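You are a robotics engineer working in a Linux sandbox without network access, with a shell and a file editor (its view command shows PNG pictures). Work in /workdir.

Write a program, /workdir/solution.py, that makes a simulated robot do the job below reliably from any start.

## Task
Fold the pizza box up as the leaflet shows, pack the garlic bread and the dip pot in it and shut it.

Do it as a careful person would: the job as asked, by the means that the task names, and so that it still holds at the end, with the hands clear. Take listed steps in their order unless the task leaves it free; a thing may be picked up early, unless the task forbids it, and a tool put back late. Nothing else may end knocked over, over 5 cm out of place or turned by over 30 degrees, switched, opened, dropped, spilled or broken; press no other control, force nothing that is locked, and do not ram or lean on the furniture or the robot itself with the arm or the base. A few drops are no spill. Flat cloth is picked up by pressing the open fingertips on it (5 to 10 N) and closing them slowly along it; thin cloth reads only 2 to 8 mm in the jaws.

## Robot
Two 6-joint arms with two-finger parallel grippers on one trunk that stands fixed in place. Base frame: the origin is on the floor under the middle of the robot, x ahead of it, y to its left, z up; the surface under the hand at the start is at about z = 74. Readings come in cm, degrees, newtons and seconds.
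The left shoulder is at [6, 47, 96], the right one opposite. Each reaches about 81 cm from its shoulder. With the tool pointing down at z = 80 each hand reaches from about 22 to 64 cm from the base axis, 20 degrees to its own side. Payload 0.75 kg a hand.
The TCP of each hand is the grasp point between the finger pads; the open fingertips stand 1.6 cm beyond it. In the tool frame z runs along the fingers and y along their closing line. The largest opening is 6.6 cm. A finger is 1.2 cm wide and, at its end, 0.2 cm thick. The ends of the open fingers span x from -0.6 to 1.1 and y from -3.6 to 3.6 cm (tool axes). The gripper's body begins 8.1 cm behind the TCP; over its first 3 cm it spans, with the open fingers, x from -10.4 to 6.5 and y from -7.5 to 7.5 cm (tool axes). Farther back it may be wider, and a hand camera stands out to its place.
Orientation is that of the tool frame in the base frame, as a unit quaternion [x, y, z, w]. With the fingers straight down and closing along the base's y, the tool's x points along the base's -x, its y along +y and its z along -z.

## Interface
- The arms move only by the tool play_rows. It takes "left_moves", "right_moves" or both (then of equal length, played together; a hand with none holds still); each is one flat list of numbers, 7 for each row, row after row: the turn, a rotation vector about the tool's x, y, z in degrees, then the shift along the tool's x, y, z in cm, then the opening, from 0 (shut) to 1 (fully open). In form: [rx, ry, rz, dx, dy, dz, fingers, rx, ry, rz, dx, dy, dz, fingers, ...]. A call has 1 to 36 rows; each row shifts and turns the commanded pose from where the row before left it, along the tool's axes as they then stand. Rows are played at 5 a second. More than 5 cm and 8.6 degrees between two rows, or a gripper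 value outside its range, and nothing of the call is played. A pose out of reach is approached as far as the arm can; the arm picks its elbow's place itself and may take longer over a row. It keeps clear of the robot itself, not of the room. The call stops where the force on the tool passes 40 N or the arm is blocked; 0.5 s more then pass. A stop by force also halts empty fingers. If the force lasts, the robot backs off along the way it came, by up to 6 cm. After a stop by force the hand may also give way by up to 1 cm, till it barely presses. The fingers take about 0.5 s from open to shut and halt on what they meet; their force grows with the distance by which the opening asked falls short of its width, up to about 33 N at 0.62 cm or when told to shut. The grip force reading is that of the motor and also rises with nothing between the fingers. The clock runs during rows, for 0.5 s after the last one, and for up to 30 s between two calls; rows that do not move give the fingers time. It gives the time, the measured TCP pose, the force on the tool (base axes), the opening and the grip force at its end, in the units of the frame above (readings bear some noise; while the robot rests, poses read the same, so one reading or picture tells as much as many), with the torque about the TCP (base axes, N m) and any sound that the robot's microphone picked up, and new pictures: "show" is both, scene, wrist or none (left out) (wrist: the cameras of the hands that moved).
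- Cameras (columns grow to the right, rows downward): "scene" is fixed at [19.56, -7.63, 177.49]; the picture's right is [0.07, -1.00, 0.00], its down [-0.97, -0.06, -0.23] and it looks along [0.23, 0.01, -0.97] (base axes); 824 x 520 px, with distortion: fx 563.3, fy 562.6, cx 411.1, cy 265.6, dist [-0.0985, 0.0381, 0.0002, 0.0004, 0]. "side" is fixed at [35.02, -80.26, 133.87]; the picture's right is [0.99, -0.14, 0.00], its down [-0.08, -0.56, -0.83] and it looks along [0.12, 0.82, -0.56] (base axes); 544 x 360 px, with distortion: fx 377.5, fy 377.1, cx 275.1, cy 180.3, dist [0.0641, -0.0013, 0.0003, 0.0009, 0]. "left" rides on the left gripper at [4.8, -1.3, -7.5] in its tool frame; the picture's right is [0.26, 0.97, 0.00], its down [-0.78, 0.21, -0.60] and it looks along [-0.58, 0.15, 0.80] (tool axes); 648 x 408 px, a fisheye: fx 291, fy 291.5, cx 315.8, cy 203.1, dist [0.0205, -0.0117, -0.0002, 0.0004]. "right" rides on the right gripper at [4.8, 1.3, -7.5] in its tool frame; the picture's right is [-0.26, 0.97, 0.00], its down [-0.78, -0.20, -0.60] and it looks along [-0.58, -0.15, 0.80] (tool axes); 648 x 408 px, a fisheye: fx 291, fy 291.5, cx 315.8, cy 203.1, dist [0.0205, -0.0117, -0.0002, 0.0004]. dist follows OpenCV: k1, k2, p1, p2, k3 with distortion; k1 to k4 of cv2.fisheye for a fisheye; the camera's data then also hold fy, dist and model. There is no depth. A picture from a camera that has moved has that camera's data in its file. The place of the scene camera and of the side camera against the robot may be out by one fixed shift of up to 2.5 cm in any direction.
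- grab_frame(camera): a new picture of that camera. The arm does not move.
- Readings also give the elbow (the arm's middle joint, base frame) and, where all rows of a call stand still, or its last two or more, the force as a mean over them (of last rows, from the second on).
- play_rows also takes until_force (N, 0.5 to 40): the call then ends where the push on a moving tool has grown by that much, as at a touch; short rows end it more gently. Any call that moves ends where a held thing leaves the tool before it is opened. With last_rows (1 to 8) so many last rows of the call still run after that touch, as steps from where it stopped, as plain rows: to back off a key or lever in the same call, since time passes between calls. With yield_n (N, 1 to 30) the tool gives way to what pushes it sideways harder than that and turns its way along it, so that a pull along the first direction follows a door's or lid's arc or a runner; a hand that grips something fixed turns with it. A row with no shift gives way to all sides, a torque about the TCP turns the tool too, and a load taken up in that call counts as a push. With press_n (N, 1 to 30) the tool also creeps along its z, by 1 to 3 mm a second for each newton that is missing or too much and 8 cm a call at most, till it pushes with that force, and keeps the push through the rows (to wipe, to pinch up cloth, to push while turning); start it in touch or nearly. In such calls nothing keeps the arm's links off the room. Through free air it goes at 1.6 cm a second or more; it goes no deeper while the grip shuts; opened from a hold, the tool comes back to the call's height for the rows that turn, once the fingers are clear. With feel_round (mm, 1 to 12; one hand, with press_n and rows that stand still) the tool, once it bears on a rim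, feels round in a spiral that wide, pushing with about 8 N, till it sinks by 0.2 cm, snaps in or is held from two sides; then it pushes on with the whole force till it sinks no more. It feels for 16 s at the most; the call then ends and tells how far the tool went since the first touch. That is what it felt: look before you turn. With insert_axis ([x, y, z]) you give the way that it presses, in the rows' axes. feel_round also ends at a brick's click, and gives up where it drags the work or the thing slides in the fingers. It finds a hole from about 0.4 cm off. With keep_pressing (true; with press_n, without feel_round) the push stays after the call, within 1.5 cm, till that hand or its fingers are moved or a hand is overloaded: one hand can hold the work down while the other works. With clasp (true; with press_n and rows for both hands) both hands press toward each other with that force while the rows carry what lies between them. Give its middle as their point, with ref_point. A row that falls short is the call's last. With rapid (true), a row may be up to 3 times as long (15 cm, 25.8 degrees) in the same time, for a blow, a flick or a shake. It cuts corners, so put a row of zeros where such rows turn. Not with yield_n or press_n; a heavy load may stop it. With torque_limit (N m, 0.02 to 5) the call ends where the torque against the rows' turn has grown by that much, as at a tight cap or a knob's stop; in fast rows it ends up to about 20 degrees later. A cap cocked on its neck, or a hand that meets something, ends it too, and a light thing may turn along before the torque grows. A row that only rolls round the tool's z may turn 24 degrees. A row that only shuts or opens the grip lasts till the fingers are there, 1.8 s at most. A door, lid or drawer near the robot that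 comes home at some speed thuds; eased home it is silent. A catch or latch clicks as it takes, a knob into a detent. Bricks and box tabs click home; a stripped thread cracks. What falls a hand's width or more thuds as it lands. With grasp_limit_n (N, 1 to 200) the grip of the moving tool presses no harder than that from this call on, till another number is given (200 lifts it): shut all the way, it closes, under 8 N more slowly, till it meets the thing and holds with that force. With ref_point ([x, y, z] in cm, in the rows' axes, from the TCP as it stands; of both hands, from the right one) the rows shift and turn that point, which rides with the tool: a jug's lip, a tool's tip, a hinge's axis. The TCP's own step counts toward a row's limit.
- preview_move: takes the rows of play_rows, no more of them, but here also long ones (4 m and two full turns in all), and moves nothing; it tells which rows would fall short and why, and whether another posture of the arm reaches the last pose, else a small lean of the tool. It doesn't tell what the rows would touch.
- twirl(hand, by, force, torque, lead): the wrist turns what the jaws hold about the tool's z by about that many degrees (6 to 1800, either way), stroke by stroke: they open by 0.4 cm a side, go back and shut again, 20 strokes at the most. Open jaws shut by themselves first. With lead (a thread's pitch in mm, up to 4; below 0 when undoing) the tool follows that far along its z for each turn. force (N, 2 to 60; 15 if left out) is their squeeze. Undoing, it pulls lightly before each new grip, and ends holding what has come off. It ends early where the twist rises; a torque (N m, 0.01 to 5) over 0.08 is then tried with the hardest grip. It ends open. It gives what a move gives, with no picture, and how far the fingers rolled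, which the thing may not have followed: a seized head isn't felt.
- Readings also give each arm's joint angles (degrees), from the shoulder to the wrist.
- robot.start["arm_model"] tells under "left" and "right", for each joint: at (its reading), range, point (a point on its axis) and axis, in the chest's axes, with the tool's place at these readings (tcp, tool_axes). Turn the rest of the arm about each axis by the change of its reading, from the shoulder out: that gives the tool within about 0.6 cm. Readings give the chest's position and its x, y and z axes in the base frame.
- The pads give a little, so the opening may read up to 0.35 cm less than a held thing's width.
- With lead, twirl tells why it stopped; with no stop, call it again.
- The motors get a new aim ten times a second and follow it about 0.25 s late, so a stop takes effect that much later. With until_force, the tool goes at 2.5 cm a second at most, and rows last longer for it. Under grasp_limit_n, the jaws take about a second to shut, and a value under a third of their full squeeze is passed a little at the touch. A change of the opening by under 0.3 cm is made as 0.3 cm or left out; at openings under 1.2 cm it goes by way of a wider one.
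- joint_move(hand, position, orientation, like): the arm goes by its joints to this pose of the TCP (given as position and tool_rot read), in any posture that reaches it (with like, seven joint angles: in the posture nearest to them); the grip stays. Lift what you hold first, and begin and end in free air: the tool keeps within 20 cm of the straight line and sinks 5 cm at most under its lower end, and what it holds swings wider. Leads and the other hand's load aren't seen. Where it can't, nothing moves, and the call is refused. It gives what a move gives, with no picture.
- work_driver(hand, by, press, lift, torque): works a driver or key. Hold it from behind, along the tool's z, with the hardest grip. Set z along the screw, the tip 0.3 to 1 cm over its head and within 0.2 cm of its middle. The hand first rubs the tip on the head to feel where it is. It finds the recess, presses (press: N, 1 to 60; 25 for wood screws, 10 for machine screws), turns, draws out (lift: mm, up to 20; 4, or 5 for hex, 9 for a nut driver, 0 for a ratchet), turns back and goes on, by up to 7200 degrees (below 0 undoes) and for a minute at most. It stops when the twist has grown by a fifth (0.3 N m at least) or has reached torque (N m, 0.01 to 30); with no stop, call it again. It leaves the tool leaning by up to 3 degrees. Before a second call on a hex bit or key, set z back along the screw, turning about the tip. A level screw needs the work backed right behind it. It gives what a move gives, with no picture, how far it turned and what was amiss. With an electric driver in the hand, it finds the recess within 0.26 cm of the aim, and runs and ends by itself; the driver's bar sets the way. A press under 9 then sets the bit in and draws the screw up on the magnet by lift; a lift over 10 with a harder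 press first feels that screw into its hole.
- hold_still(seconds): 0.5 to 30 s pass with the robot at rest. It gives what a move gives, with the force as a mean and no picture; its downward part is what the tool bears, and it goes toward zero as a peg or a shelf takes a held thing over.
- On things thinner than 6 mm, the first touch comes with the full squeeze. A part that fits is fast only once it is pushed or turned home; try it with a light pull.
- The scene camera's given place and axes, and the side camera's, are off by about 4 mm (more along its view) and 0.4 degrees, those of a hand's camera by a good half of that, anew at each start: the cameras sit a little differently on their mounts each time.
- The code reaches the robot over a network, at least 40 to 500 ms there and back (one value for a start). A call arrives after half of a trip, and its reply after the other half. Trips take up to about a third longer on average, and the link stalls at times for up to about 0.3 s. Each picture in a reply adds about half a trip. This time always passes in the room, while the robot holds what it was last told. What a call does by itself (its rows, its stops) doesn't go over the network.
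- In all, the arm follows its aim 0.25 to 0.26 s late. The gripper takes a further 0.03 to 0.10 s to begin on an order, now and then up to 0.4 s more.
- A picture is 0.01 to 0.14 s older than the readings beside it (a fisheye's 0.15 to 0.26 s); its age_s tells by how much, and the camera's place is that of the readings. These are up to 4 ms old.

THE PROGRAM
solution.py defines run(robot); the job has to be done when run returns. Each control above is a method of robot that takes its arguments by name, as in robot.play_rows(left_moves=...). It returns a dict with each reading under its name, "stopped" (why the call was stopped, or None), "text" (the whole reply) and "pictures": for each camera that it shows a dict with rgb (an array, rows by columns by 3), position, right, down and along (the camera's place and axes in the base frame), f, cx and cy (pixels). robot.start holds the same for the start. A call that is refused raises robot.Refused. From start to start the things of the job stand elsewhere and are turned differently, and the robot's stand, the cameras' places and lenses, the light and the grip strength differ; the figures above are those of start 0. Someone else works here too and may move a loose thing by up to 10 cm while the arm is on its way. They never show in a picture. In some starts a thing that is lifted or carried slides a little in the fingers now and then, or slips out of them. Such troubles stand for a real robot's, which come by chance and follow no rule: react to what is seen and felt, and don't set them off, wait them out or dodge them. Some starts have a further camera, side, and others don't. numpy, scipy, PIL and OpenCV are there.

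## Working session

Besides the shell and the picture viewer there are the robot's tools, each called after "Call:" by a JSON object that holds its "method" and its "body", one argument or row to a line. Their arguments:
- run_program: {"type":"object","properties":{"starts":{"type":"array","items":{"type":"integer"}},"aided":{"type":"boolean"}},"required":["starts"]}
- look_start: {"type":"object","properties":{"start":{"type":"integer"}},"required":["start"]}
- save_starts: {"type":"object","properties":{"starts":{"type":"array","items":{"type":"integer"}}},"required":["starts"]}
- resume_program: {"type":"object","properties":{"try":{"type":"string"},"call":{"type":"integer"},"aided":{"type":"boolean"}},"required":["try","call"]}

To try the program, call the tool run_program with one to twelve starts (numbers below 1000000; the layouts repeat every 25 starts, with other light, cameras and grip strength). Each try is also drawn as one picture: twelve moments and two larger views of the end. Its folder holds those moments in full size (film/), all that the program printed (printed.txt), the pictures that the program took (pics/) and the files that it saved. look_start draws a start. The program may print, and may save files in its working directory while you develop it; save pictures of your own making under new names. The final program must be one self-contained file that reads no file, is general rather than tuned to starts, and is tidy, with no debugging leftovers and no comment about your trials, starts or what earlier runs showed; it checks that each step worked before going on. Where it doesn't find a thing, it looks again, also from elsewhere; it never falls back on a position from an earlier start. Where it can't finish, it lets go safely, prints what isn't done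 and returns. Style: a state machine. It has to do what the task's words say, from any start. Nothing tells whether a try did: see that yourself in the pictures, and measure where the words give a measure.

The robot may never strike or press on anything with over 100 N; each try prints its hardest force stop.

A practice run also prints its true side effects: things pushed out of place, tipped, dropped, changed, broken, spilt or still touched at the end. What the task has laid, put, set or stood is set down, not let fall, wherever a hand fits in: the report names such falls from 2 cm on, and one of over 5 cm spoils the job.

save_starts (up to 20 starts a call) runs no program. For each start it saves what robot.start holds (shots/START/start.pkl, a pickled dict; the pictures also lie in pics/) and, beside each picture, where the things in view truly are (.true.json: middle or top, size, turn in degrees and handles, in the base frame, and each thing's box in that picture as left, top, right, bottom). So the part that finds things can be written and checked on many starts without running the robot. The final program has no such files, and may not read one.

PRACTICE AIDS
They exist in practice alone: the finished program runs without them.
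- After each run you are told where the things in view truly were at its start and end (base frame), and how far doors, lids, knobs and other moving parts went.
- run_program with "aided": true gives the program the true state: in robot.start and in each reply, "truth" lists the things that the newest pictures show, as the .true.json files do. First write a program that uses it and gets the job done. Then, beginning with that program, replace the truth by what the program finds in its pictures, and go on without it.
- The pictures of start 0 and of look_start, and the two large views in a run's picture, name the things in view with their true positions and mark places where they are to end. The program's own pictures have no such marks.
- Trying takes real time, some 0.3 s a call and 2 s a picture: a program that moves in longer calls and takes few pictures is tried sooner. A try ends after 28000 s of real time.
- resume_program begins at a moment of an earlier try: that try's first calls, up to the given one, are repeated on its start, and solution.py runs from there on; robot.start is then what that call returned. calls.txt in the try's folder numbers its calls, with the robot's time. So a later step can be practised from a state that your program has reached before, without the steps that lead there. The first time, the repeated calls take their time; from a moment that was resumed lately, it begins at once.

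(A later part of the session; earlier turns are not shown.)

```bash
cd /workdir; cat src/f_act.py; for f in tools e4 t0 y4 y5; do echo "#### $f"; cat dev/$f.py; done
```

```text
# ---------------------------------------------------------------- what the hands do to card

SHUT = 0.3                       # opening of the fingers when they serve as one peg
PEG_END = np.array([0.52, 0.37])  # half size of that peg's end along the tool's x and y
NO_PUSH = np.zeros(3)


def peg(R, towards):
    """Poses of the shut fingers, given by the place of their lower corner on the side 'towards'."""
    corner = PEG_END @ np.abs(towards @ R[:, :2]) * towards - PEG_END @ np.abs(R[2, :2]) * Z
    return lambda point, force=NO_PUSH: Pose(point - corner, R, SHUT, force)


def pad(R, towards, width):
    """Poses of the open fingers, given by the place of the lower corner of the pad that faces 'towards'."""
    across = R[:, 1] * np.sign(R[:, 1] @ towards)
    middle = across * width / 2 + (PEG_END[0] * abs(R[2, 0]) + 0.2 * max(0.0, across[2])) * Z
    return lambda point, force=NO_PUSH: Pose(point + middle, R, width, force)


class Hands:
    """The moves that the steps are made of."""

    def __init__(self, rig, box):
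        self.rig, self.box = rig, box
        left, right = rig.arms["left"], rig.arms["right"]
        self.aft, self.fore = (left, right) if box.V[1] > 0 else (right, left)

    def own(self, arm):
        """Along the box, towards the arm's own side."""
        return self.box.V if arm is self.aft else -self.box.V

    def other(self, arm):
        return self.fore if arm is self.aft else self.aft

    def go(self, arm, *poses, **options):
        self.together({arm: list(poses)}, **options)

    def together(self, paths, **options):
        if not self.rig.move(paths, **options):
            raise Failed("the robot stopped")

    def dwell(self, seconds):
        self.rig.take(self.rig.robot.hold_still(seconds=seconds))

    def over(self, arm, pose, height):
        """Waypoints to a pose: up, across and down."""
        start, end = (p.but(Z * max(0.0, TABLE + height - p.tip[2]), force=NO_PUSH) for p in (arm.goal, pose))
        return [start, *arm.across(start, end), pose]

    def travel(self, arm, pose, height=8):
        self.go(arm, *self.over(arm, pose, height), free=True)

    def park(self, *arms, height=10):
        self.together({arm: self.over(arm, Pose([32, arm.side * 32, TABLE + height + 6], DOWN, arm.goal.width), height)
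                       for arm in arms}, free=True)

    def stand(self, arm, point, R, force=16):
        """Hold card down on the table with the shut fingers."""
        pose = Pose(point + (CARD + 0.1) * Z, R, SHUT)
        self.travel(arm, pose.but(0.8 * Z))
        self.go(arm, pose, pose.but(force=-3 * Z), step=0.4)
        if not self.rig.press(arm, -force * Z):
            raise Failed("the robot stopped")

    def meet(self, arm, finger, hinge, out, length, push, height):
        """Run the fingertips along the table to a panel's edge. Returns the pose that pushes on it."""
        def at(reach, level, force=NO_PUSH):
            return finger(hinge + (length + reach) * out + level * Z, force)

        self.travel(arm, at(0.8, 0.6), height)
        rows = [at(0.8, 0), at(0.8, -0.1, -2 * Z), at(0.4, -0.1, -Z), at(0, -0.1, -Z)]
        if push:
            rows += [at(0, -0.1, -Z - 0.35 * push * out), at(0, -0.1, -4 * Z - 0.55 * push * out)]
        self.go(arm, *rows, step=0.4)
        return at(0, -0.1, -4 * Z - push * out)

    @staticmethod
    def rim(finger, hinge, out, length, angle, push, pull):
        """The fingertips at the rim of a panel that stands at the angle; they push towards the crease and pull round it."""
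        along, round_ = cos(angle) * out + sin(angle) * Z, cos(angle) * Z - sin(angle) * out
        point = (hinge + (length - np.interp(angle, [45, 90, 130], [0, 0.9, 0.7])) * along
                 + np.interp(angle, [45, 100], [-0.1, 0.15]) * Z - np.interp(angle, [0, 90], [0, 0.15]) * round_
                 + np.interp(angle, [45, 75, 100], [0, 0.5, 0]) * out)
        return finger(point, pull * min(1, angle / 12) * round_ - push * np.interp(angle, [20, 45, 90], [1, 0.5, 0]) * along)

    def pry(self, arm, finger, hinge, out, length, push=12, pull=8, upto=36, height=8):
        """Lift a panel off the table by the friction of the fingertips on its edge, and let it spring back."""
        first = self.meet(arm, finger, hinge, out, length, push, height)
        self.go(arm, first, first, *[self.rim(finger, hinge, out, length, a, push, pull * np.interp(a, [20, 36], [1, 0.6]))
                                     for a in [*np.linspace(0, upto, 7), upto]])
        self.go(arm, finger(hinge + (length + 1.5) * out + (length * sin(upto) + 0.3) * Z), step=1.5)

    def sweep(self, arm, finger, hinge, out, length, upto, last=4.5, height=2, push=6, wait=6, start=0):
        """Turn a panel that stands off the table up and over, and stay there till the crease has set."""
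        def at(angle, push, pull):
            return self.rim(finger, hinge, out, length, angle, push, pull)

        if start < 15:
            self.meet(arm, finger, hinge, out, length, 0, height)
        else:
            self.travel(arm, finger(hinge + (length + 1.2) * out + max(0.5, length * sin(start) - 1.2) * Z), height)
        angles = np.linspace(max(3, start - 10), upto, int((upto - start) / 8) + 1)
        self.go(arm, at(angles[0] - 2, push / 2, 0), *[at(a, push, np.interp(a, [upto - 14, upto], [4.5, last])) for a in angles])
        self.dwell(wait)
        self.go(arm, *[at(a, 0, 0) for a in np.linspace(upto - 10, 0.55 * upto, 5)], at(0.55 * upto, 0, 0).but(2.5 * out + 0.5 * Z), step=1.2)

    def relief(self, arm, point, most=25):
        """Lean towards the shoulder that keeps the arm from stretching, as a slope."""
        reach = (point - [6, 47 * arm.side, 0]) * [1, 1, 0]
        return unit(reach) * tan(np.clip((np.linalg.norm(reach) - 47) * 2.5, 0, most))

    def pinch_pose(self, arm, box, sign, v, width, lean=22):
        own = box.V if arm is self.aft else -box.V
        return Pose(box.at(sign * 9.17, v, 2.4), leaning(lean, own, own), width)

    def pinch(self, arm, sign, v):
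        """Take a standing side by its top."""
        pose = self.pinch_pose(arm, self.box, sign, v, 4.5)
        self.travel(arm, pose)
        self.go(arm, *[pose.but(width=w) for w in (3, 1.5, 0, 0)], grasp_limit_n=22)

    def carry(self, arm, sign, v, place):
        """Slide the box by the side that is held."""
        start, goal = self.box.place, np.asarray(place, float)
        boxes = [Box(start + t * (goal - start), self.box.angles) for t in np.linspace(0, 1, 5)]
        self.go(arm, *[self.pinch_pose(arm, box, sign, v, 0) for box in boxes], step=2, swing=5, free=True)
        self.box = boxes[-1]

    def let_go(self, arm, width=3.0):
        pose = arm.goal.but(width=width, force=NO_PUSH)
        self.go(arm, pose, pose, pose.but(6 * Z), grasp_limit_n=200)

    def fork(self, arm, hinge, up, flat, inward, radius, start, upto, hand, lean, height, pull=1.5):
        """Take a panel between the fingers from its end, turn it about its crease, wait, and let it spring back."""
        def at(angle, width=0.9, pull=0.0):
            along, round_ = cos(angle) * flat + sin(angle) * inward, cos(angle) * inward - sin(angle) * flat
            point = hinge + radius * along
            return Pose(point + 0.3 * round_ * min(1.0, pull), tool_axes(-up + along * lean(along, point), hand * along), width, pull * round_)

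        self.travel(arm, at(start, 5).but(5 * up), height)
        self.go(arm, at(start, 5), at(start, 2.5), at(start), at(start),
                *[at(a, pull=pull) for a in np.linspace(start + 5, upto, int((upto - start) / 11))], step=1.3)
        self.dwell(6)
        rest = 0.58 * upto
        self.go(arm, at(upto - 3, 1.3), *[at(a, w) for a, w in zip(np.linspace(upto - 15, rest, 5), (1.4, 1.6, 1.9, 2.2, 2.4))],
                at(rest, 2.4).but(5 * up), step=2)
#### tools
# ---- dev tools
import pickle, glob, time
np.set_printoptions(precision=2, suppress=True, linewidth=200)
class Spy:
    def __init__(s,r): s.r=r; s.n=0; s.truth={t['name']:t for t in r.start.get('truth') or []}; s.Refused=r.Refused; s.start=r.start; s.pics=[]; s.time=0; s.tag=''
    def __getattr__(s,a):
        f=getattr(s.r,a)
        def call(**k):
            s.n+=1; r=f(**k); s.last=r if 'time' in r else s.__dict__.get('last'); s.time=r.get('time',s.time)
            s.truth.update({t['name']:t for t in r.get('truth') or []})
            for c,p in (r.get('pictures') or {}).items(): s.pics.append(dict(n=s.n,tag=s.tag,cam=c,pic=p,truth=dict(s.truth),r={k:v for k,v in (s.last or s.start).items() if k not in('pictures','truth','text','arm_model')}))
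            for l in r['text'].split('\n'):
                if any(w in l for w in('sound','heard','click','thud')): print('   SOUND',s.n,l[:120])
                elif a!='preview_move' and not re.match(r'(time|left_|right_|left joints|right joints|taken|chest|picture|truth|$)',l) and l[:25] not in s.__dict__.setdefault('seen',set()): s.seen.add(l[:25]); print('   TEXT',s.n,l[:260])
            return r
        return call
SHORT={'left side':'Ls','right side':'Rs','left front ear':'Lfe','right front ear':'Rfe','left back ear':'Lbe','right back ear':'Rbe','front wall':'fw','wall top':'wt','inner wall':'iw','back wall':'bw','lid':'lid','left lid wing':'Lw','right lid wing':'Rw','lid flap':'fl'}
def angles(spy):
    T=spy.truth
    if 'pizza box' not in T: return ''
    b=T['pizza box']
    return ' '.join(f"{v}={T['pizza box '+k]['now']:.0f}" for k,v in SHORT.items() if 'pizza box '+k in T and abs(T['pizza box '+k]['now'])>0.6)+f" box={b['centre']} {b['yaw']:.0f} t{b['tilt']}"
def _make(n): return object.__new__(globals()[n])
class Pk(pickle.Pickler):
    def persistent_id(s,o): return 'make' if o is _make else 'spy' if isinstance(o,Spy) else None
    def reducer_override(s,o):
        n=type(o).__name__
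        if not isinstance(o,type) and globals().get(n) is type(o) and type(o).__module__==Spy.__module__: return _make,(n,),o.__dict__
        return NotImplemented
def ckpt(job,name):
    spy=job.rig.robot
    with open(f'ck_{name}.pkl','wb') as f: Pk(f).dump((spy.n,spy.truth,job))
    print('CKPT',name,spy.n)
def load(robot,run,name):
    spy=Spy(robot); u=pickle.Unpickler(open(glob.glob(f'/workdir/runs/{run}*/ck_{name}.pkl')[0],'rb'))
    class U(pickle.Unpickler):
        def persistent_load(s,i): return _make if i=='make' else spy
    spy.n,spy.truth,job=U(open(glob.glob(f'/workdir/runs/{run}*/ck_{name}.pkl')[0],'rb')).load()
    for a in job.rig.arms.values(): a.kin.upright=a.kin.chain(np.zeros(6))
    return job
def dump(spy): pickle.dump(spy.pics,open('log.pkl','wb'))

class J: pass
def finger(at,R,width,toward,force=(0,0,0),floor=True):
    """Pose whose finger on the side 'toward' has the lowest inner corner of its end at 'at'."""
    s=np.sign(R[:,1]@toward); x=-np.sign(R[2,0])*TIP_HALF_WIDTH*min(1,abs(R[2,0])/0.1)
    tip=at-R@[x,s*width/2,0]
    return Pose(tip+Z*max(0,-s*R[2,1]*0.2),R,width,force)

LOG=[]; _play=Rig.play
def _logged(s,plans,free,options,carrying=False):
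    r=_play(s,plans,free,options,carrying); l=s.robot.last
    for a in plans: LOG.append(dict(n=s.robot.n,name=a.name,q=a.q,aim=a.aim,sent=a.sent,F=np.array(l[a.name+'_contact_force']),T=np.array(l[a.name+'_torque']),ask=a.goal.force,way=a.way,trim=a.trim.copy(),free=free,read=a.reading,cmd=a.command))
    return r
Rig.play=_logged
def dumplog(): pickle.dump(LOG,open('arm.pkl','wb'))
#### e4
def cal(robot):
    spy=Spy(robot); rig=Rig(spy); job=J(); job.rig=rig; t0=time.process_time()
    for a in rig.arms.values(): rig.jump(a,Pose([28,a.side*52,104],DOWN,6.6))
    views=[rig.picture(c) for c in rig.cameras if c not in HANDS]
    def bal(v,centre):
        g=v.table_colour(v.given,centre)
        if g is not None: v.balance(g)
    for v in views: bal(v,[42,0])
    place,score=match_blank(views[0],views[0].given,np.r_[-60:61:3,120:241:3]); print('coarse',place,score,angles(spy))
    mid=on_table(place,np.array([0,8.,0]))
    for k in range(5):
      for a in rig.arms.values():
        s=a.side
        dx,dy,h,z,x=[(-4,20,26,(0,-.1,-1),(-1,-.2,0)),(-6,16,16,(0,-.6,-1),(-1,.5,0)),(-8,17,20,(.1,-.7,-1),(-.2,1,0)),(2,22,14,(.2,-.3,-1),(.6,1,0)),(-10,24,22,(.4,-.2,-1),(-1,1,0))][k]
        m=np.array([1,s,1]); job.__dict__.setdefault('w',{})[a]=[Pose([40+dx,mid[1]+s*dy,TABLE+h],tool_axes(m*z,-m*x*[1,1,1]*-1),6.6)]
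      rig.move(job.w,free=True)
      for a in rig.arms.values():
        v=rig.picture(a.name); bal(v,place); views.append(v)
    t1=time.process_time(); place,err,share=calibrate(views,place); print(place,share,time.process_time()-t1)
    for k,e in err.items(): print(k,e)
    for a in rig.arms.values(): a.offset=err[a.name][6:]; a.goal=a.now()
    job.place,job.err=place,err; del job.w
    job.t0=spy.truth['pizza box']['centre']; ckpt(job,'cal'); return job
#### t0
# ---- dev: truth-based look and logging
import sys
def true_box(job):
    T=job.rig.robot.truth; b=T['pizza box']; c=np.array(b['centre'][:2]); yaw=b['yaw']
    ax=[np.array(T['pizza box '+k]['axis'])*s for k,s in (('back wall',1),('front wall',-1)) if 'pizza box '+k in T]
    box=Box([*(c+job.place[:2]-job.t0[:2]),yaw]); m=box.V[1]>0; ang={}
    for k,n in {'front wall':'front','wall top':'top','inner wall':'inner','back wall':'back','lid':'lid','lid flap':'flap'}.items():
        if 'pizza box '+k in T: ang[n]=T['pizza box '+k]['now']
    for lr,nf in (('left','near' if m else 'far'),('right','far' if m else 'near')):
        for k,n in (('side','side'),('front ear','front ear'),('back ear','back ear'),('lid wing','wing')):
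            if f'pizza box {lr} {k}' in T: ang[f'{nf} {n}']=T[f'pizza box {lr} {k}']['now']
    return Box(box.place,ang)
def brief(b,keys=None): return ' '.join(f"{''.join(w[0] for w in k.split()) if ' ' in k else k}={v:.0f}" for k,v in b.angles.items() if abs(v)>.9 and (keys is None or any(w in k for w in keys)))+' @%.1f,%.1f,%.0f'%tuple(b.place)
def info(arm):
    p,R,pts,ax=arm.kin.chain(arm.q); return f"d{np.linalg.norm(p-20*R[:,2]-pts[1]):.0f}p{arm.q[4]:.0f}"
class DevHands(Hands):
    keys=None; quiet=False; shown={}
    def __init__(s,job): s.job=job; s.spy=job.rig.robot; Hands.__init__(s,job.rig,true_box(job))
    def look(s): s.box=true_box(s.job); return s.box
    def note(s,arms=(),tag=None):
        f=sys._getframe(2)
        while f.f_code.co_name in('go','together','dwell','<lambda>'): f=f.f_back
        b=true_box(s.job); ch={k:v for k,v in b.angles.items() if abs(v-s.shown.get(k,0))>1.5}; s.shown={**s.shown,**ch}
        print(s.spy.n,tag or f.f_code.co_name,*[f"{a.name[0]}{np.round((a.now().tip-a.goal.tip)@b.axes,1)} F{np.linalg.norm(s.spy.last[a.name+'_contact_force']):.0f} {info(a)}"+(f' w{a.width:.1f}' if a.goal.width!=SHUT else '') for a in arms],
              ' '.join(f"{''.join(w[0] for w in k.split()) if ' ' in k else k}={v:.0f}" for k,v in ch.items()),'@%.1f,%.1f,%.0f'%tuple(b.place))
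    def together(s,paths,**k):
        try: Hands.together(s,paths,**k)
        finally:
            if not k.get('free') and not s.quiet and sys._getframe(2).f_code.co_name not in('meet','stand','let_go'): s.note(paths)
    def dwell(s,t): Hands.dwell(s,t); s.note((),'dwelt')
    def snap(s,*cams):
        for c in cams: s.spy.grab_frame(camera=c)
#### y4
class D(DevHands):
    def side(s,name,upto=152,last=12):
        sign=SIDES[name]; arm=s.fore if sign>0 else s.aft; H=s.other(arm); b=s.look(); out=sign*b.U; key=name+' side'
        v=1.5 if sign>0 else 3; hd=48 if sign>0 else 40; sv=-sign
        s.stand(H,b.at(0,v),leaning(31,s.own(H)*cos(hd)-out*sin(hd),-b.U),17)
        for it in range(14):
            b=s.look(); out=sign*b.U; own=s.own(arm); a=b.angles[key]
            if a>80: break
            s.quiet=True
            if a<6: s.pry(arm,peg(leaning(25,own,-b.U),-out),b.at(sign*9.17,v+sv*.7),out,4.87,(12,9,13,10)[it%4],height=8 if it==0 else 2)
            else: s.sweep(arm,peg(turn(cross(Z,out)*(0 if sign<0 else 8))@leaning(25,own,-b.U),-out),b.at(sign*9.17,v+6*sv),out,4.87,upto,last,height=2 if a<15 else 7)
            s.quiet=False; print(name,it,'%.1f'%s.look().angles[key])
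        else: raise Failed('no lift')
        s.park(arm,H)
    def shift(s,arm,name,v,place):
        s.look(); s.pinch(arm,SIDES[name],v); s.carry(arm,SIDES[name],v,place); s.note([arm],'carried')
    def ear(s,name,end,upto=150):
        sign=SIDES[name]; e=-1 if end=='front' else 1; arm=s.fore if e<0 else s.aft; H=s.other(arm); m=s.aft.side
        s.shift(H,name,-e*5.8,[35 if sign>0 else 42,m*(-e*3+(1 if sign>0 else -3)),(lambda y:y if m>0 else 180-y)(3 if (sign,e)==(-1,-1) else -10)]); b=s.look()
        a0=max(-20,min(0,b.angles[f'{name} {end} ear']))
        s.fork(arm,b.at(sign*9.17,e*9.32,2.7),Z,e*b.V,-sign*b.U,4.2,a0,upto,sign,lambda d,p:d@s.relief(arm,p),8)
        s.let_go(H); s.park(arm,H)
#### y5
class D2(D):
    def loosen(s):
        A,B=s.fore,s.aft; b=s.look()
        s.stand(B,b.at(0,0),leaning(25,b.V,-b.U),17)
        for i in range(6):
            b=s.look()
            if b.angles['front']>7: break
            s.pry(A,pad(leaning(8,-b.V,-b.U),b.V,3.2),b.at(0,-9.65),-b.V,10.32,(8,10,6)[i%3],pull=5,upto=33,height=8 if i==0 else 2); print(brief(s.look(),('top','inner','front')),info(A),info(B))
    def hook(s):
        A,B=s.fore,s.aft; b=s.look(); V=b.V
        e=b.local(b.on('inner',[0,-19.97,0])); R=leaning(35,-V+.15*b.U,-b.U); f=pad(R,V,2.6)
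        s.travel(A,f(b.at(0,e[1]-1.2,.5)),2); s.go(A,f(b.at(0,e[1]+.6*(e[2]-.5),.25)),step=.5); s.rig.settle(A)
        s.stand(B,b.at(0,-12.4),leaning(35,V,-b.U),17); s.note([A,B],'held'); b=s.look(); h=b.at(0,-14.55)
        P=lambda a,F=0:pad(R,V,np.interp(a,[10,55],[2.6,1.6]))(h+4.8*(sin(a)*Z-cos(a)*V),F*(cos(a)*Z+sin(a)*V)+F*.6*(cos(a)*V-sin(a)*Z))
        s.go(A,*[P(a,7) for a in np.arange(6,36,5)]); s.go(A,*[P(a,5) for a in np.arange(40,71,6)]); s.dwell(3)
        s.go(A,P(55),P(40),P(30).but(-1.5*V),step=1.2)
        s.stand(B,b.at(0,2),leaning(27,V,-b.U),17); b=s.look(); ckpt(s.job,'bent')
        s.sweep(A,peg(leaning(25,-V+.15*b.U,-b.U),V),b.at(0,-14.55),-b.V,5.42,155,6,push=4,start=b.angles['top']+b.angles['front'])
def run(robot):
    job=load(robot,'077','ears'); d=D2(job); spy=d.spy
    try:
        d.shift(d.aft,'near',2,[35.5,2.5,0]); d.let_go(d.aft); d.loosen(); ckpt(job,'loose'); d.hook(); ckpt(job,'hook')
    except Failed as e: print('FAILED',e)
    print(brief(d.look())); dumplog(); dump(spy)
```

```bash
cd /workdir; for f in y6 y7 y8 y9 g0; do echo "#### $f"; cat dev/$f.py; done; cat common.py; cat dry.py offl.py dev/clear.py
```

```text
#### y6
class D3(D2):
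    def g(s,tag=''):
        A=s.fore; b=s.look(); print('  ',s.spy.n,tag,'grip',s.spy.last[A.name+'_gripper_force'],'w',A.width,*['%.0f'%b.angles[k] for k in('front','top','inner','near front ear','far front ear','near side','far side')],b.local(A.now().tip),np.round(s.spy.last[A.name+'_contact_force']),b.place)
    def wall(s):
        A,B=s.fore,s.aft; b=s.look(); V=b.V
        s.stand(B,b.at(0,5.5),leaning(27,V,-b.U),16); b=s.look(); V=b.V
        f=peg(leaning(38,-V+.15*b.U,-b.U),V); h=b.at(0,-9.65); L=5.0
        def P(a,F=0,off=0):
            al,rd=sin(a)*Z-cos(a)*V,cos(a)*Z+sin(a)*V; r=np.interp(a,[20,50],[L,4.0])
            return f(h+r*al-np.interp(a,[20,50,90],[.3,.6,.15])*rd+.15*Z-off*V,F*rd-F*np.interp(a,[20,60],[1.2,0])*al)
        s.travel(A,P(6,0,3.2).but(.3*Z),7); s.go(A,P(6,0,1),step=.8)
        s.go(A,P(6),P(6,2),*[P(a,5) for a in np.arange(10,46,5)],step=.6); s.go(A,*[P(a,5) for a in np.arange(48,89,5)]); s.dwell(5)
        s.go(A,*[P(a) for a in (80,70,60,50)],P(45,0,1.5),step=1.2)
    def S(s,v,w,lean,width,F=NO_PUSH):
        b=s.box; return pad(tool_axes(-Z+tan(lean)*b.V+np.interp(lean,[10,30],[.12,-.1])*b.U,-b.U),b.V,width)(b.at(0,v,w),F)
    def roll(s):
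        A,B=s.fore,s.aft; b=s.look(); V=b.V; S=s.S; s.quiet=True
        def lead(a,e,lean,width,r=4.3,F=NO_PUSH):
            v,w=-9.65-4.9*cos(a)+r*cos(e)-.2*sin(e),.15+4.9*sin(a)+r*sin(e)+.2*cos(e)
            return S(v-width*cos(lean),w-width*sin(lean),lean,width,F)
        a0=b.angles['front']; e0=180-a0-b.angles['top']
        p=lead(a0,e0,35,3.0); s.travel(A,p.but(-1.2*V+.6*Z),7)
        for a,e,w in ((62,e0-22,3.2),(76,e0-40,4),(88,15,5),(89,3,5.4)):
            s.go(A,lead(a,e,35,w,F=3*V),step=1); s.g(f'a{a}')
        for lean in (20,8,0):
            w=4.75/cos(lean); s.go(A,S(-9.95,5.25-w*sin(lean)-.1,lean,w,1*V-3*Z),step=.5,swing=3)
        s.g('flat'); ckpt(s.job,'flat'); s.down()
    def down(s,r=3.9):
        A,B=s.fore,s.aft; b=s.look(); V=b.V; s.quiet=True; last=-10; F=2
        for _ in range(14):
            e=np.degrees(np.arcsin(np.clip((5.15-b.local(A.now().tip)[2])/r,0,1)))
            if e>58: break
            F=min(F+4,16) if e<last+4 else 5; last=e; e+=12
            v,w=-8.96+r*cos(e)+.15*sin(e),5.05-r*sin(e)+.15*cos(e)
            s.go(A,s.S(-10.05,w,0,v+10.05+.1,-F*Z),step=.4); s.g('e%.0f F%d'%(e,F))
        s.go(A,s.S(-10,.6,0,3.1),step=.3); s.g('low'); ckpt(s.job,'down'); s.click()
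    def click(s):
        A,B=s.fore,s.aft; b=s.look(); V=b.V; s.quiet=True
        p=A.goal.but(width=0,force=NO_PUSH); s.go(A,p,p,p); s.g('sq')
        for lean,F in ((4,4),(8,8),(8,12),(3,10),(0,6),(0,0)):
            q=s.S(-9.8,.6,lean,A.width).but(width=0,force=-F*V); s.go(A,q,q); s.g(f'l{lean} F{F}')
        ckpt(s.job,'through')
        s.go(A,A.goal.but(force=-8*Z)); s.g('press')
        p=A.goal.but(width=3,force=NO_PUSH); s.go(A,p,p,p.but(8*Z)); s.g('off')
#### y7
class D4(D3):
    def raise_lid(s):
        A,B=s.fore,s.aft; b=s.look(); V=b.V
        s.stand(A,b.at(0,2),leaning(25,-V,-b.U),14)
        for i in range(4):
            b=s.look(); V=b.V
            if b.angles['back']>6: break
            s.pry(B,pad(leaning(8,V,-b.U),-V,3.2),b.at(0,9.65),V,27.37,(7,9,5,7)[i],pull=1.5,upto=30,height=8); print(brief(s.look(),('back','lid','flap')),info(A),info(B))
        a0=b.angles['back']; f=pad(leaning(35,V,-b.U),-V,2.0)
        def P(a,l):
            c=b.but(back=a,lid=l); e=c.on('flap',[0,37.02,-.15]); t=a+l
            return f(c.on('flap',[0,35,-.15-2*tan(max(0,55-t))*cos(max(0,55-t))]) if t>55 else e+2*(-sin(35)*V-cos(35)*Z))
        p=P(a0,b.angles['lid']); s.travel(B,p.but(2.5*V),12); s.go(B,p,*[P(a,min(11,a-a0)) for a in np.linspace(a0+3,92,14)]); s.dwell(5)
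        s.go(B,*[P(a,0) for a in np.linspace(85,45,5)]); s.go(B,B.goal.but(3*V+3*Z),free=True)
    def wing(s,name,upto=148):
        A,B=s.fore,s.aft; b=s.look(); sign=SIDES[name]; R,_=b.frame('lid'); c=b.on('lid',[sign*8.7,28.8,0]); up=R[:,1]
        def at(a,w=.6,F=0):
            al,rd=cos(a)*sign*R[:,0]+sin(a)*R[:,2],cos(a)*R[:,2]-sin(a)*sign*R[:,0]; k=np.interp(al@b.U,[-1,-.7,0,1],[0,.22,.7,.12])
            return Pose(c+(3.2-1.5*k)*al+.25*rd*min(1,F),tool_axes(-up-k*al,al),w,F*rd)
        p=at(0,5); s.travel(B,p.but(-5*p.R[:,2]),22)
        s.go(B,p,at(0,2.5),at(0),at(0),*[at(a,F=1) for a in np.linspace(5,upto,14)],step=1.3); s.dwell(5)
        s.go(B,at(upto-10,1.2),*[at(a,w) for a,w in zip(np.linspace(upto-25,72,5),(1.4,1.6,1.9,2.2,2.4))],at(72,2.4).but(5*up),step=2)
    def crush(s,name):
        A,B=s.fore,s.aft; b=s.look(); sign=SIDES[name]; R,_=b.frame('lid'); c=b.on('lid',[sign*8.7,28.6,0]); up=R[:,1]; e,n=sign*R[:,0],R[:,2]
        def at(a,extra=0,F=0):
            E=4.1*(cos(a)*e+sin(a)*n); roll=np.interp(a,[60,90,130],[38,28,0]); y=cos(roll)*n+sin(roll)*e; w=(E@n+.3)/cos(roll)
            E=E+np.interp(a,[100,130,165],[0,-.3,.3])*e
            return Pose(c+E+.15*y-w/2*y,tool_axes(-up,-cross(y,up)*np.sign(cross(y,up)@b.U)),min(6.6,w+extra),-F*e)
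        a0=b.angles[name+' wing']; p=at(a0,1.6); s.travel(B,p.but(9*up),24); s.go(B,p,at(a0,.5))
        for aa in ((a0,80,90),(100,110,120,130),(140,150,160,170,170)): s.go(B,*[at(a,0,3) for a in aa],step=.6,swing=4)
        s.dwell(7); s.go(B,at(160),at(150),at(140),at(130),at(120,.5),at(110,1),at(105,1.3),step=1); s.go(B,B.goal.but(9*up),free=True)
    def haul(s,place):
        A=s.fore; b=s.look()
        def at(b,w): return Pose(b.at(0,-9.3,2),leaning(12,-b.V,-b.U),w)
        s.travel(A,at(b,4)); s.go(A,at(b,2),at(b,0),at(b,0))
        s.go(A,*[at(Box(b.place+t*(np.array(place)-b.place)),0) for t in np.linspace(0,1,5)],step=2,swing=5,free=True); s.let_go(A)
    def flap(s,upto=100):
        A,B=s.fore,s.aft; b=s.look(); R,_=b.frame('lid'); c=b.on('lid',[0,32.87,0]); up,n=R[:,1],R[:,2]
        def at(a,w=.6):
            al=cos(a)*up+sin(a)*n; return Pose(c+1.2*al,tool_axes(-al,-b.U),w)
        p=at(0,5); s.travel(B,p.but(5*up),24); s.go(B,p,at(0,2.5),at(0),at(0),*[at(a) for a in np.linspace(7,upto,12)],step=1.3); s.dwell(3)
        s.go(B,at(upto-10,1.2),at(70,2),at(55,2.5),at(55,2.5).but(5*(cos(55)*up+sin(55)*n)),step=2)
    def crush_flap(s):
        A,B=s.fore,s.aft; b=s.look(); R,_=b.frame('lid'); c=b.on('lid',[0,32.87,0]); up,n=R[:,1],R[:,2]
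        def at(a,F=0,back=.15):
            E=3.2*(cos(a)*up+sin(a)*n)+.15*(sin(a)*up-cos(a)*n); w=E@n+back
            return Pose(c+E-w/2*n,tool_axes(-up,-b.U),w,-F*up)
        a0=b.angles['flap']; p=at(a0,0,.8); s.travel(B,p.but(5*up),24); s.go(B,p.but(.8*up))
        for aa in ((a0,a0+10,80,90),(100,110,120,130),(140,150,160,170,170)): s.go(B,*[at(a,3) for a in aa],step=.6)
        s.dwell(7); s.go(B,*[at(a) for a in (160,150,135,120,105,95)],step=1); s.go(B,B.goal.but(5*up),free=True)
#### y8
class D5(D4):
    def thing(s,n): t=s.spy.truth[n]; return np.r_[np.array(t['centre'][:2])+s.job.place[:2]-s.job.t0[:2],TABLE],t['yaw']
    def pack(s,arm,name,x,u,v,xb,force):
        p,_=s.thing(name); b=s.look()
        g=Pose(p+.35*Z,tool_axes(-Z,x),6.6); s.travel(arm,g.but(3*Z),14); s.rig.settle(arm); s.go(arm,g,step=1)
        g=g.but(width=0); s.go(arm,g,g,g,g,g,g,g,grasp_limit_n=force); print(arm.width,s.spy.last[arm.name+'_gripper_force'])
        a=np.degrees(np.arctan2(cross(x,xb)[2],x@xb)); e=Pose(b.at(u,v,.65),turn(Z*a)@g.R,0)
        s.go(arm,*s.over(arm,e.but(2*Z),13),free=True,carrying=True); s.go(arm,e,step=.7); w=arm.width
        o=e.but(width=min(6.6,w+1.2)); s.go(arm,o,o,o,o.but(10*Z),grasp_limit_n=200); s.park(arm,height=14)
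        print(name,b.local(s.thing(name)[0]))
    def shut(s):
        A,B=s.fore,s.aft; b=s.look(); V=b.V
        f=pad(leaning(25,-V,-b.U),V,.3); f=peg(leaning(35,-V,-b.U),V); s.travel(A,f(b.at(0,-10.6,3.3)),9); s.go(A,f(b.at(0,-9.9,3.3)),step=.4)
        def P(back,lid,r,lean,F=0):
            c=b.but(back=back,lid=lid); R,_=c.frame('lid'); p=c.on('lid',[0,14.55+r,-.15])
            return Pose(p-.35*R[:,2],leaning(lean,V,-b.U),SHUT,F*R[:,2])
        a,l=b.angles['back'],b.angles['lid']; p=P(a,l,16.5,50).but(-1.6*Z)
        s.travel(B,p.but(5*V+1*Z),14); s.go(B,p)
        for w in [(a+10,l,16,50),(55,5,16,48),(75,14,14,45),(85,25,9,45),(90,40,5.5,42),(90,55,5,35),(90,68,5,30),(90,78,5,28),(90,86,6,25),(90,90,8,25,3),(90,90,12,25,5)]:
            s.go(B,P(*w),step=1.2)
        ckpt(s.job,'shut'); s.snap('scene'); s.dwell(8); s.go(B,B.goal.but(.5*Z,force=NO_PUSH)); s.go(B,B.goal.but(2*Z),step=.4); s.go(B,B.goal.but(8*Z)); s.park(A,B,height=15); s.dwell(10)
#### y9
class D6(D5):
    def shut(s):
        A,B=s.fore,s.aft; b=s.look(); V=b.V
        f=peg(leaning(50,-V,-b.U),V); s.travel(A,f(b.at(0,-10.6,3.3)),9); s.go(A,f(b.at(0,-9.9,3.3)),step=.4)
        def P(back,lid,r,lean,w=SHUT,F=0):
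            c=b.but(back=back,lid=lid); R,_=c.frame('lid'); p=c.on('lid',[0,14.55+r,-.15]); T=leaning(lean,V,-b.U); y=T[:,1]*np.sign(T[2,1])
            return Pose(p-.12*R[:,2]-y*(w/2+.1),T,w,F*R[:,2])
        a,l=b.angles['back'],b.angles['lid']; p=P(a,l,16.5,50).but(-1.6*Z)
        s.travel(B,p.but(5*V+1*Z),14); s.go(B,p)
        s.go(B,*[P(*w) for w in [(a+10,l,16,50),(55,5,16,48),(75,14,14,45),(85,25,9,45),(90,40,5.5,42,4),(90,55,5.2,40,6.6),(90,68,5.2,37,6.6)]],step=1.2); ckpt(s.job,'ajar')
        s.tuck()
    def tuck(s):
        A,B=s.fore,s.aft; b=s.look(); V=b.V
        def V_(h,F=0):
            T=leaning(33,V,-b.U); y=T[:,1]*np.sign(T[2,1]); return Pose(b.at(0,9.85,h-6.6*sin(33))+y*3.3,T,6.6,-F*Z)
        s.go(B,V_(7.0),step=.5)
        f=peg(leaning(22,-V,-b.U),V); s.go(A,A.goal.but(-2.5*V),*A.across(A.goal.but(-2.5*V),f(b.at(0,-13,6.2))),free=True); s.rig.settle(A)
        print('edge',s.look().local(s.box.on('flap',[0,37.02,0])))
        for v,F in ((-11,1),(-10,3),(-9,4),(-8.4,5)): s.go(A,f(b.at(0,v,6.2),F*V),step=.5); print('edge',s.look().local(s.box.on('flap',[0,37.02,0])))
        for h,F in ((6.4,4),(6.0,8),(5.6,12),(5.3,14)): s.together({A:[f(b.at(0,-8.4,5.5),5*V)],B:[V_(h,F)]},step=.3); print('edge',s.look().local(s.box.on('flap',[0,37.02,0])))
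        s.go(A,f(b.at(0,-11,5.6)),step=1)
        s.go(B,V_(5.2,14)); ckpt(s.job,'shut'); s.dwell(6); s.go(B,B.goal.but(.5*Z,force=NO_PUSH)); s.go(B,B.goal.but(2*Z+V),step=.4); s.go(B,B.goal.but(8*Z)); s.park(A,B,height=15); s.dwell(20)
def run(robot):
    job=load(robot,'096','wings'); d=D6(job); spy=d.spy; A,B=d.fore,d.aft
    try:
        d.flap(); d.park(A,B,height=16); b=d.look(); d.quiet=True
        yaw=d.thing('garlic bread')[1]; x=turn(Z*yaw)@X; x=x*np.sign(x@[-1,.3,0])
        d.pack(B,'garlic bread',x,0,3.3,-b.U,4); d.pack(A,'dip pot',-Y,0,-3.4,-b.V,8); ckpt(job,'packed'); d.quiet=False; d.shut()
    except Failed as e: print('FAILED',e)
    print(brief(d.look())); dumplog(); dump(spy)
#### g0
class Frame:
    def __init__(s,o,U,V): s.o,s.U,s.V=np.asarray(o,float),U,V; s.B=np.stack([U,V,Z],1)
    def at(s,u,v,w=0): return s.o+s.B@[u,v,w]
    def local(s,p): return (p-s.o)@s.B
def tan(a): return np.tan(np.radians(a))
def tframe(job):
    T=job.rig.robot.truth; b=T['pizza box']; c=np.array(b['centre'][:2]); yaw=b['yaw']
    V=turn(Z*yaw)[:,1]
    if 'pizza box lid' in T:
        d=unit(np.r_[np.array(T['pizza box lid']['centre'][:2])-c,0])
        if d@V>0.9999 and abs(T['pizza box back wall']['now'])<20: V=d
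    U=cross(V,Z); U=U*np.sign(U[0])
    return Frame(np.r_[c+job.place[:2]-job.t0[:2],TABLE],U,V)
def info(arm):
    p,R,pts,ax=arm.kin.chain(arm.q); return f"d{np.linalg.norm(p-20*R[:,2]-pts[1]):.0f} p{arm.q[4]:.0f}"
class Dev:
    def __init__(s,job):
        s.job=job; s.rig=job.rig; s.spy=job.rig.robot; s.look()
        s.B=s.rig.arms['left' if s.f.V[1]>0 else 'right']; s.A=s.rig.arms['right' if s.f.V[1]>0 else 'left']; s.m=s.B.side
    def look(s): s.f=tframe(s.job)
    def F(s,a): return 'F%.0f'%np.linalg.norm(s.spy.last[a.name+'_contact_force'])
    def err(s,a): return (a.now().tip-a.goal.tip)@s.f.B
    def st(s,tag,a): print(tag,s.err(a),s.F(a),info(a),angles(s.spy))
    def ang(s,k): return s.spy.truth['pizza box '+{v:k for k,v in SHORT.items()}[k]]['now']
    def LR(s,sd): return 'R' if sd*s.m>0 else 'L'
    def own(s,arm): return s.f.V if arm is s.B else -s.f.V
    def go(s,arm,*poses,**k):
        if not s.rig.move({arm:list(poses)},**k): raise Failed('stopped')
    def travel(s,arm,pose,height=8):
        g=arm.goal; top=TABLE+height
        s.go(arm,g.but(Z*max(0,top-g.tip[2]),force=0*Z),pose.but(Z*max(0,top-pose.tip[2])),pose,free=True)
    def park(s,arm,height=12): s.travel(arm,Pose([34,arm.side*30,TABLE+height+2],DOWN,arm.goal.width),height)
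    def hold(s,arm,u,v,lean=35,force=18,height=8,way=None):
        own=s.own(arm) if way is None else way; R=tool_axes(-Z-tan(lean)*own,own)
        p=Pose(s.f.at(u,v,CARD+TIP_HALF_WIDTH*sin(lean)),R,OPENING)
        s.travel(arm,p.but(0.8*Z),height); s.go(arm,p,p.but(force=-force*Z),step=.4)
    def pred(s,a):
        p,R,pts,ax=a.kin.chain(a.q); w,_=a.kin.torques(a.q,0*Z); J=np.c_[np.cross(ax,p-pts)/100,ax]
        return -np.linalg.solve(J,STIFFNESS*(a.sent-a.q-SAG_PER_LOAD*w-a.trim.mean(0)))[:3].round(0),np.round(s.spy.last[a.name+'_contact_force'])
    def slide(s,centre,yaw,vA=-4,vB=22,force=5,height=6):
        f=s.f; V=turn(Z*yaw*s.m)@Y*s.m; centre=np.r_[np.array(centre)*[1,s.m],TABLE]
        a=np.degrees(np.arctan2(cross(f.V,V)[2],f.V@V)); down={}; path={}; up={}
        for arm,v in ((s.A,vA),(s.B,vB)):
            def at(t,F):
                p=f.o+t*(centre-f.o)+turn(Z*a*t)@(v*f.V)+CARD*Z; r=(p-[6,47*arm.side,0])*[1,1,0]
                return Pose(p,tool_axes(-Z+tan(np.clip(np.linalg.norm(r)-46,0,22)*1.5)*unit(r),-X-.5*unit(r)),0.3,F)
            p=at(0,0*Z); g=arm.goal; down[arm]=[g.but(Z*max(0,TABLE+height-g.tip[2]),force=0*Z),p.but(Z*height),p.but(.8*Z)]
            n=int(max(np.linalg.norm(centre-f.o)+abs(a)*.4,2)/1.5)+1
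            path[arm]=[p,p.but(force=-force*Z)]+[at(t,-force*Z+.7*force*unit(at(1,Z).tip-at(0,Z).tip)) for t in np.linspace(0,1,n+1)]+[at(1,0*Z),at(1,0*Z).but(1.5*Z)]
        s.rig.move(down,free=True); s.rig.move(path,step=2); s.look()
    def peg(s,arm,lean): return tool_axes(-Z-tan(lean)*s.own(arm),-s.f.U)
import pickle,json,glob,numpy as np,cv2
def truth(i):
    T={}
    for f in glob.glob(f'/workdir/shots/{i}/pics/*.true.json'):
        for t in json.load(open(f))['things']: T[t['name']]=t
    return T
def start(i): return pickle.load(open(f'/workdir/shots/{i}/start.pkl','rb'))
def project(c,P):
    P=np.asarray(P,float).reshape(-1,3)-np.array(c['position'])
    X=P@np.array(c['right']);Y=P@np.array(c['down']);Z=P@np.array(c['along'])
    d=np.array(c['dist'])
    if c['model']=='fisheye':
        r=np.hypot(X,Y);th=np.arctan2(r,Z);t2=th*th
        td=th*(1+d[0]*t2+d[1]*t2**2+d[2]*t2**3+d[3]*t2**4)
        x=X/np.maximum(r,1e-9)*td;y=Y/np.maximum(r,1e-9)*td
    else:
        a=X/Z;b=Y/Z;r2=a*a+b*b;k=1+d[0]*r2+d[1]*r2**2+d[4]*r2**3
        x=a*k+2*d[2]*a*b+d[3]*(r2+2*a*a);y=b*k+d[2]*(r2+2*b*b)+2*d[3]*a*b
    return np.stack([c['f']*x+c['cx'],c['fy']*y+c['cy']],-1)
def ortho(c,o,yaw,ur,vr,res,z=74.3):
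    u=np.arange(ur[0],ur[1],res);v=np.arange(vr[0],vr[1],res)
    U,V=np.meshgrid(u,v);cs,sn=np.cos(np.radians(yaw)),np.sin(np.radians(yaw))
    P=np.stack([o[0]+cs*U-sn*V,o[1]+sn*U+cs*V,np.full(U.shape,z)],-1)
    px=project(c,P).reshape(U.shape+(2,)).astype(np.float32)
    return cv2.remap(c['rgb'],px[...,0],px[...,1],cv2.INTER_CUBIC)
from scipy.spatial.transform import Rotation as Rot
np.set_printoptions(precision=2, suppress=True, linewidth=200)
def plane(c,o,a,b,ar,br,res):
    U,V=np.meshgrid(np.arange(ar[0],ar[1],res),np.arange(br[0],br[1],res))
    P=np.asarray(o)+U[...,None]*a+V[...,None]*b
    px=project(c,P).reshape(U.shape+(2,)).astype(np.float32)
    return cv2.remap(c['rgb'],px[...,0],px[...,1],cv2.INTER_CUBIC)
def gam(x,g=0.6): return (255*(x/255.)**g).astype(np.uint8)
def pose(r,h): return np.array(r[h+'_position']),Rot.from_quat(r[h+'_tool_rot']).as_matrix()
def last(): return sorted(glob.glob('/workdir/runs/*'))[-1]
def log(d=None): return pickle.load(open((d or last())+'/log.pkl','rb'))
def sheet(ims,cols,path='m1.png',scale=1.0):
    h=max(i.shape[0] for i in ims);w=max(i.shape[1] for i in ims)
    ims=[np.pad(i,((0,h-i.shape[0]),(0,w-i.shape[1]),(0,0))) for i in ims]
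    while len(ims)%cols: ims.append(np.zeros_like(ims[0]))
    m=np.vstack([np.hstack(ims[r:r+cols]) for r in range(0,len(ims),cols)])
    cv2.imwrite('/workdir/'+path,cv2.resize(m,None,fx=scale,fy=scale,interpolation=cv2.INTER_AREA if scale<1 else cv2.INTER_CUBIC)[...,::-1])
def label(im,t):
    im=im.copy();cv2.putText(im,str(t),(4,16),0,0.55,(255,255,0),2);return im
"""Dry run of solution.py: kinematics only, truth frozen. Prints the worst joint figures of each move."""
import sys,os,pickle,types,glob,numpy as np
os.makedirs('/tmp/dry',exist_ok=True); os.chdir('/tmp/dry')
ns={'__name__':'solution'}; exec(compile(open('/workdir/solution.py').read(),'solution.py','exec'),ns); exec(open('/workdir/dev/clear.py').read(),ns)
def play(s,plans,free,options,carrying=False):
    f=sys._getframe(1)
    while f.f_code.co_name in('move','go','together','travel'): f=f.f_back
    out=[]
    for a,plan in plans.items():
        Q=np.array([a.aim]+[r[1] for r in plan]); d=[]
        for q in Q[1:]:
            p,R,pts,ax=a.kin.chain(q); d.append(np.linalg.norm(p-20*R[:,2]-pts[1]))
        o=[x for x in s.arms.values() if x is not a][0]; gap=min(ns['dist'](ns['cloud'](r[0]),(plans[o][min(i,len(plans[o])-1)][0] if o in plans else o.goal)) for i,r in list(enumerate(plan))[::-2])
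        c=np.concatenate([ns['cloud'](r[0]) for r in plan[::-2]]); low=c[c[:,2]<85]
        bad=max(d)>55.5 or Q[1:,4].min()<22 or Q[1:,4].max()>104 or gap<2 or (len(low) and low[:,0].min()<18.5) or np.abs(np.diff(Q,axis=0)).max()>25
        if bad or len(sys.argv)>1: out.append(f"{a.name[0]} d{min(d):.0f}-{max(d):.0f} p{Q[1:,4].min():.0f}-{Q[1:,4].max():.0f} r{Q[1:,5].min():.0f}..{Q[1:,5].max():.0f} dq{np.abs(np.diff(Q,axis=0)).max():.0f} gap{gap:.1f} xmin{low[:,0].min() if len(low) else 99:.0f} zmin{c[:,2].min():.0f}"+(' !!' if bad else ''))
        a.goal,a.aim,a.way,a.sent=plan[-1]; a.q=a.aim; a.width=a.goal.width
    if out: print('  ',f.f_code.co_name,f.f_lineno,*out)
    return True
ns["Rig"].settle=lambda *a,**k:None; ns["Rig"].play=play; ns['Hands'].dwell=lambda s,t:None
if 'DevHands' in ns: ns['DevHands'].note=lambda *a,**k:None; ns['DevHands'].snap=lambda *a:None
if 'D3' in ns: ns['D3'].g=lambda *a,**k:None
ns['ckpt']=ns['dump']=ns['dumplog']=lambda *a:None
if os.environ.get('BOX'):
    pl,an=eval(os.environ['BOX']); tb=ns['true_box']; ns['true_box']=lambda job:ns['Box'](pl or tb(job).place,tb(job).angles|an)
ns["Spy"].last=__import__("collections").defaultdict(float)
class R:
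    start={}; Refused=Exception
ns['run'](R())
import pickle,glob
for f in sorted(glob.glob('/workdir/src/[a-y]_*.py'))+['/workdir/dev/clear.py']: exec(open(f).read())
np.set_printoptions(precision=1,suppress=True,linewidth=200)
S0=pickle.load(open('/workdir/shots/0/start.pkl','rb')); ARMS={n:Arm(n,S0) for n in HANDS}; A,B=ARMS['right'],ARMS['left']
def tan(a): return np.tan(np.radians(a))
# offline clearance helpers (exec after solution namespace)
def gboxes(w):
    b=[(-2,2,-7.7,7.7,-10,-7.3),(-3,3,-3.5,3.5,-19,-10),(2,6.5,-3,3,-10,-6.8),(-12,-2,-2.5,2.5,-14.5,-8.7)]
    for s in(1,-1):
        for z0,z1,x0,x1,t in((-3,-1,-1.7,1.9,2.1),(-7.3,-3,-3.3,2.6,3.1)):
            y=sorted([s*w/2,s*(w/2+t)]); b.append((x0,x1,*y,z0,z1))
    return np.array(b,float).reshape(-1,3,2)
def cloud(pose):
    P=[np.stack(np.meshgrid(*[np.linspace(a,c,max(2,int((c-a)/1.2)+2)) for a,c in b]),-1).reshape(-1,3) for b in gboxes(pose.width)]
    return (np.concatenate(P)-TIP)@pose.R.T+pose.tip
def dist(P,pose):
    l=(P-pose.tip)@pose.R+TIP; b=gboxes(pose.width)
    return np.linalg.norm(np.maximum(np.maximum(b[None,:,:,0]-l[:,None],l[:,None]-b[None,:,:,1]),0),axis=2).min()
def ikq(a,pose): return a.kin.solve(pose.tip-pose.R@TIP,pose.R)
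def panel_points(box,name):
    o=np.array(PANELS[name][3]); g=np.stack(np.meshgrid(np.linspace(o[:,0].min(),o[:,0].max(),14),np.linspace(o[:,1].min(),o[:,1].max(),14)),-1).reshape(-1,2)
    g=np.array([p for p in g if cv2.pointPolygonTest(o.astype(np.float32),(float(p[0]),float(p[1])),True)>-.05])
    return box.on(name,np.c_[g,0*g[:,0]])
def rep(a,pose,other=None,box=None):
    q=ikq(a,pose)
    if q is None: return 'NO IK'
    p,R,pts,ax=a.kin.chain(q); c=cloud(pose); low=c[c[:,2]<84.5]
    s=f"d{np.linalg.norm(p-20*R[:,2]-pts[1]):.0f} fr{q[3]:.0f} p{q[4]:.0f} r{q[5]:.0f} xmin{low[:,0].min() if len(low) else 99:.0f}"
    if other is not None: s+=f" gap{dist(c,other):.1f}"
    if box is not None: d,n=min((dist(panel_points(box,n),pose),n) for n in PANELS); s+=f" {n}:{d:.1f}"
    return s
```

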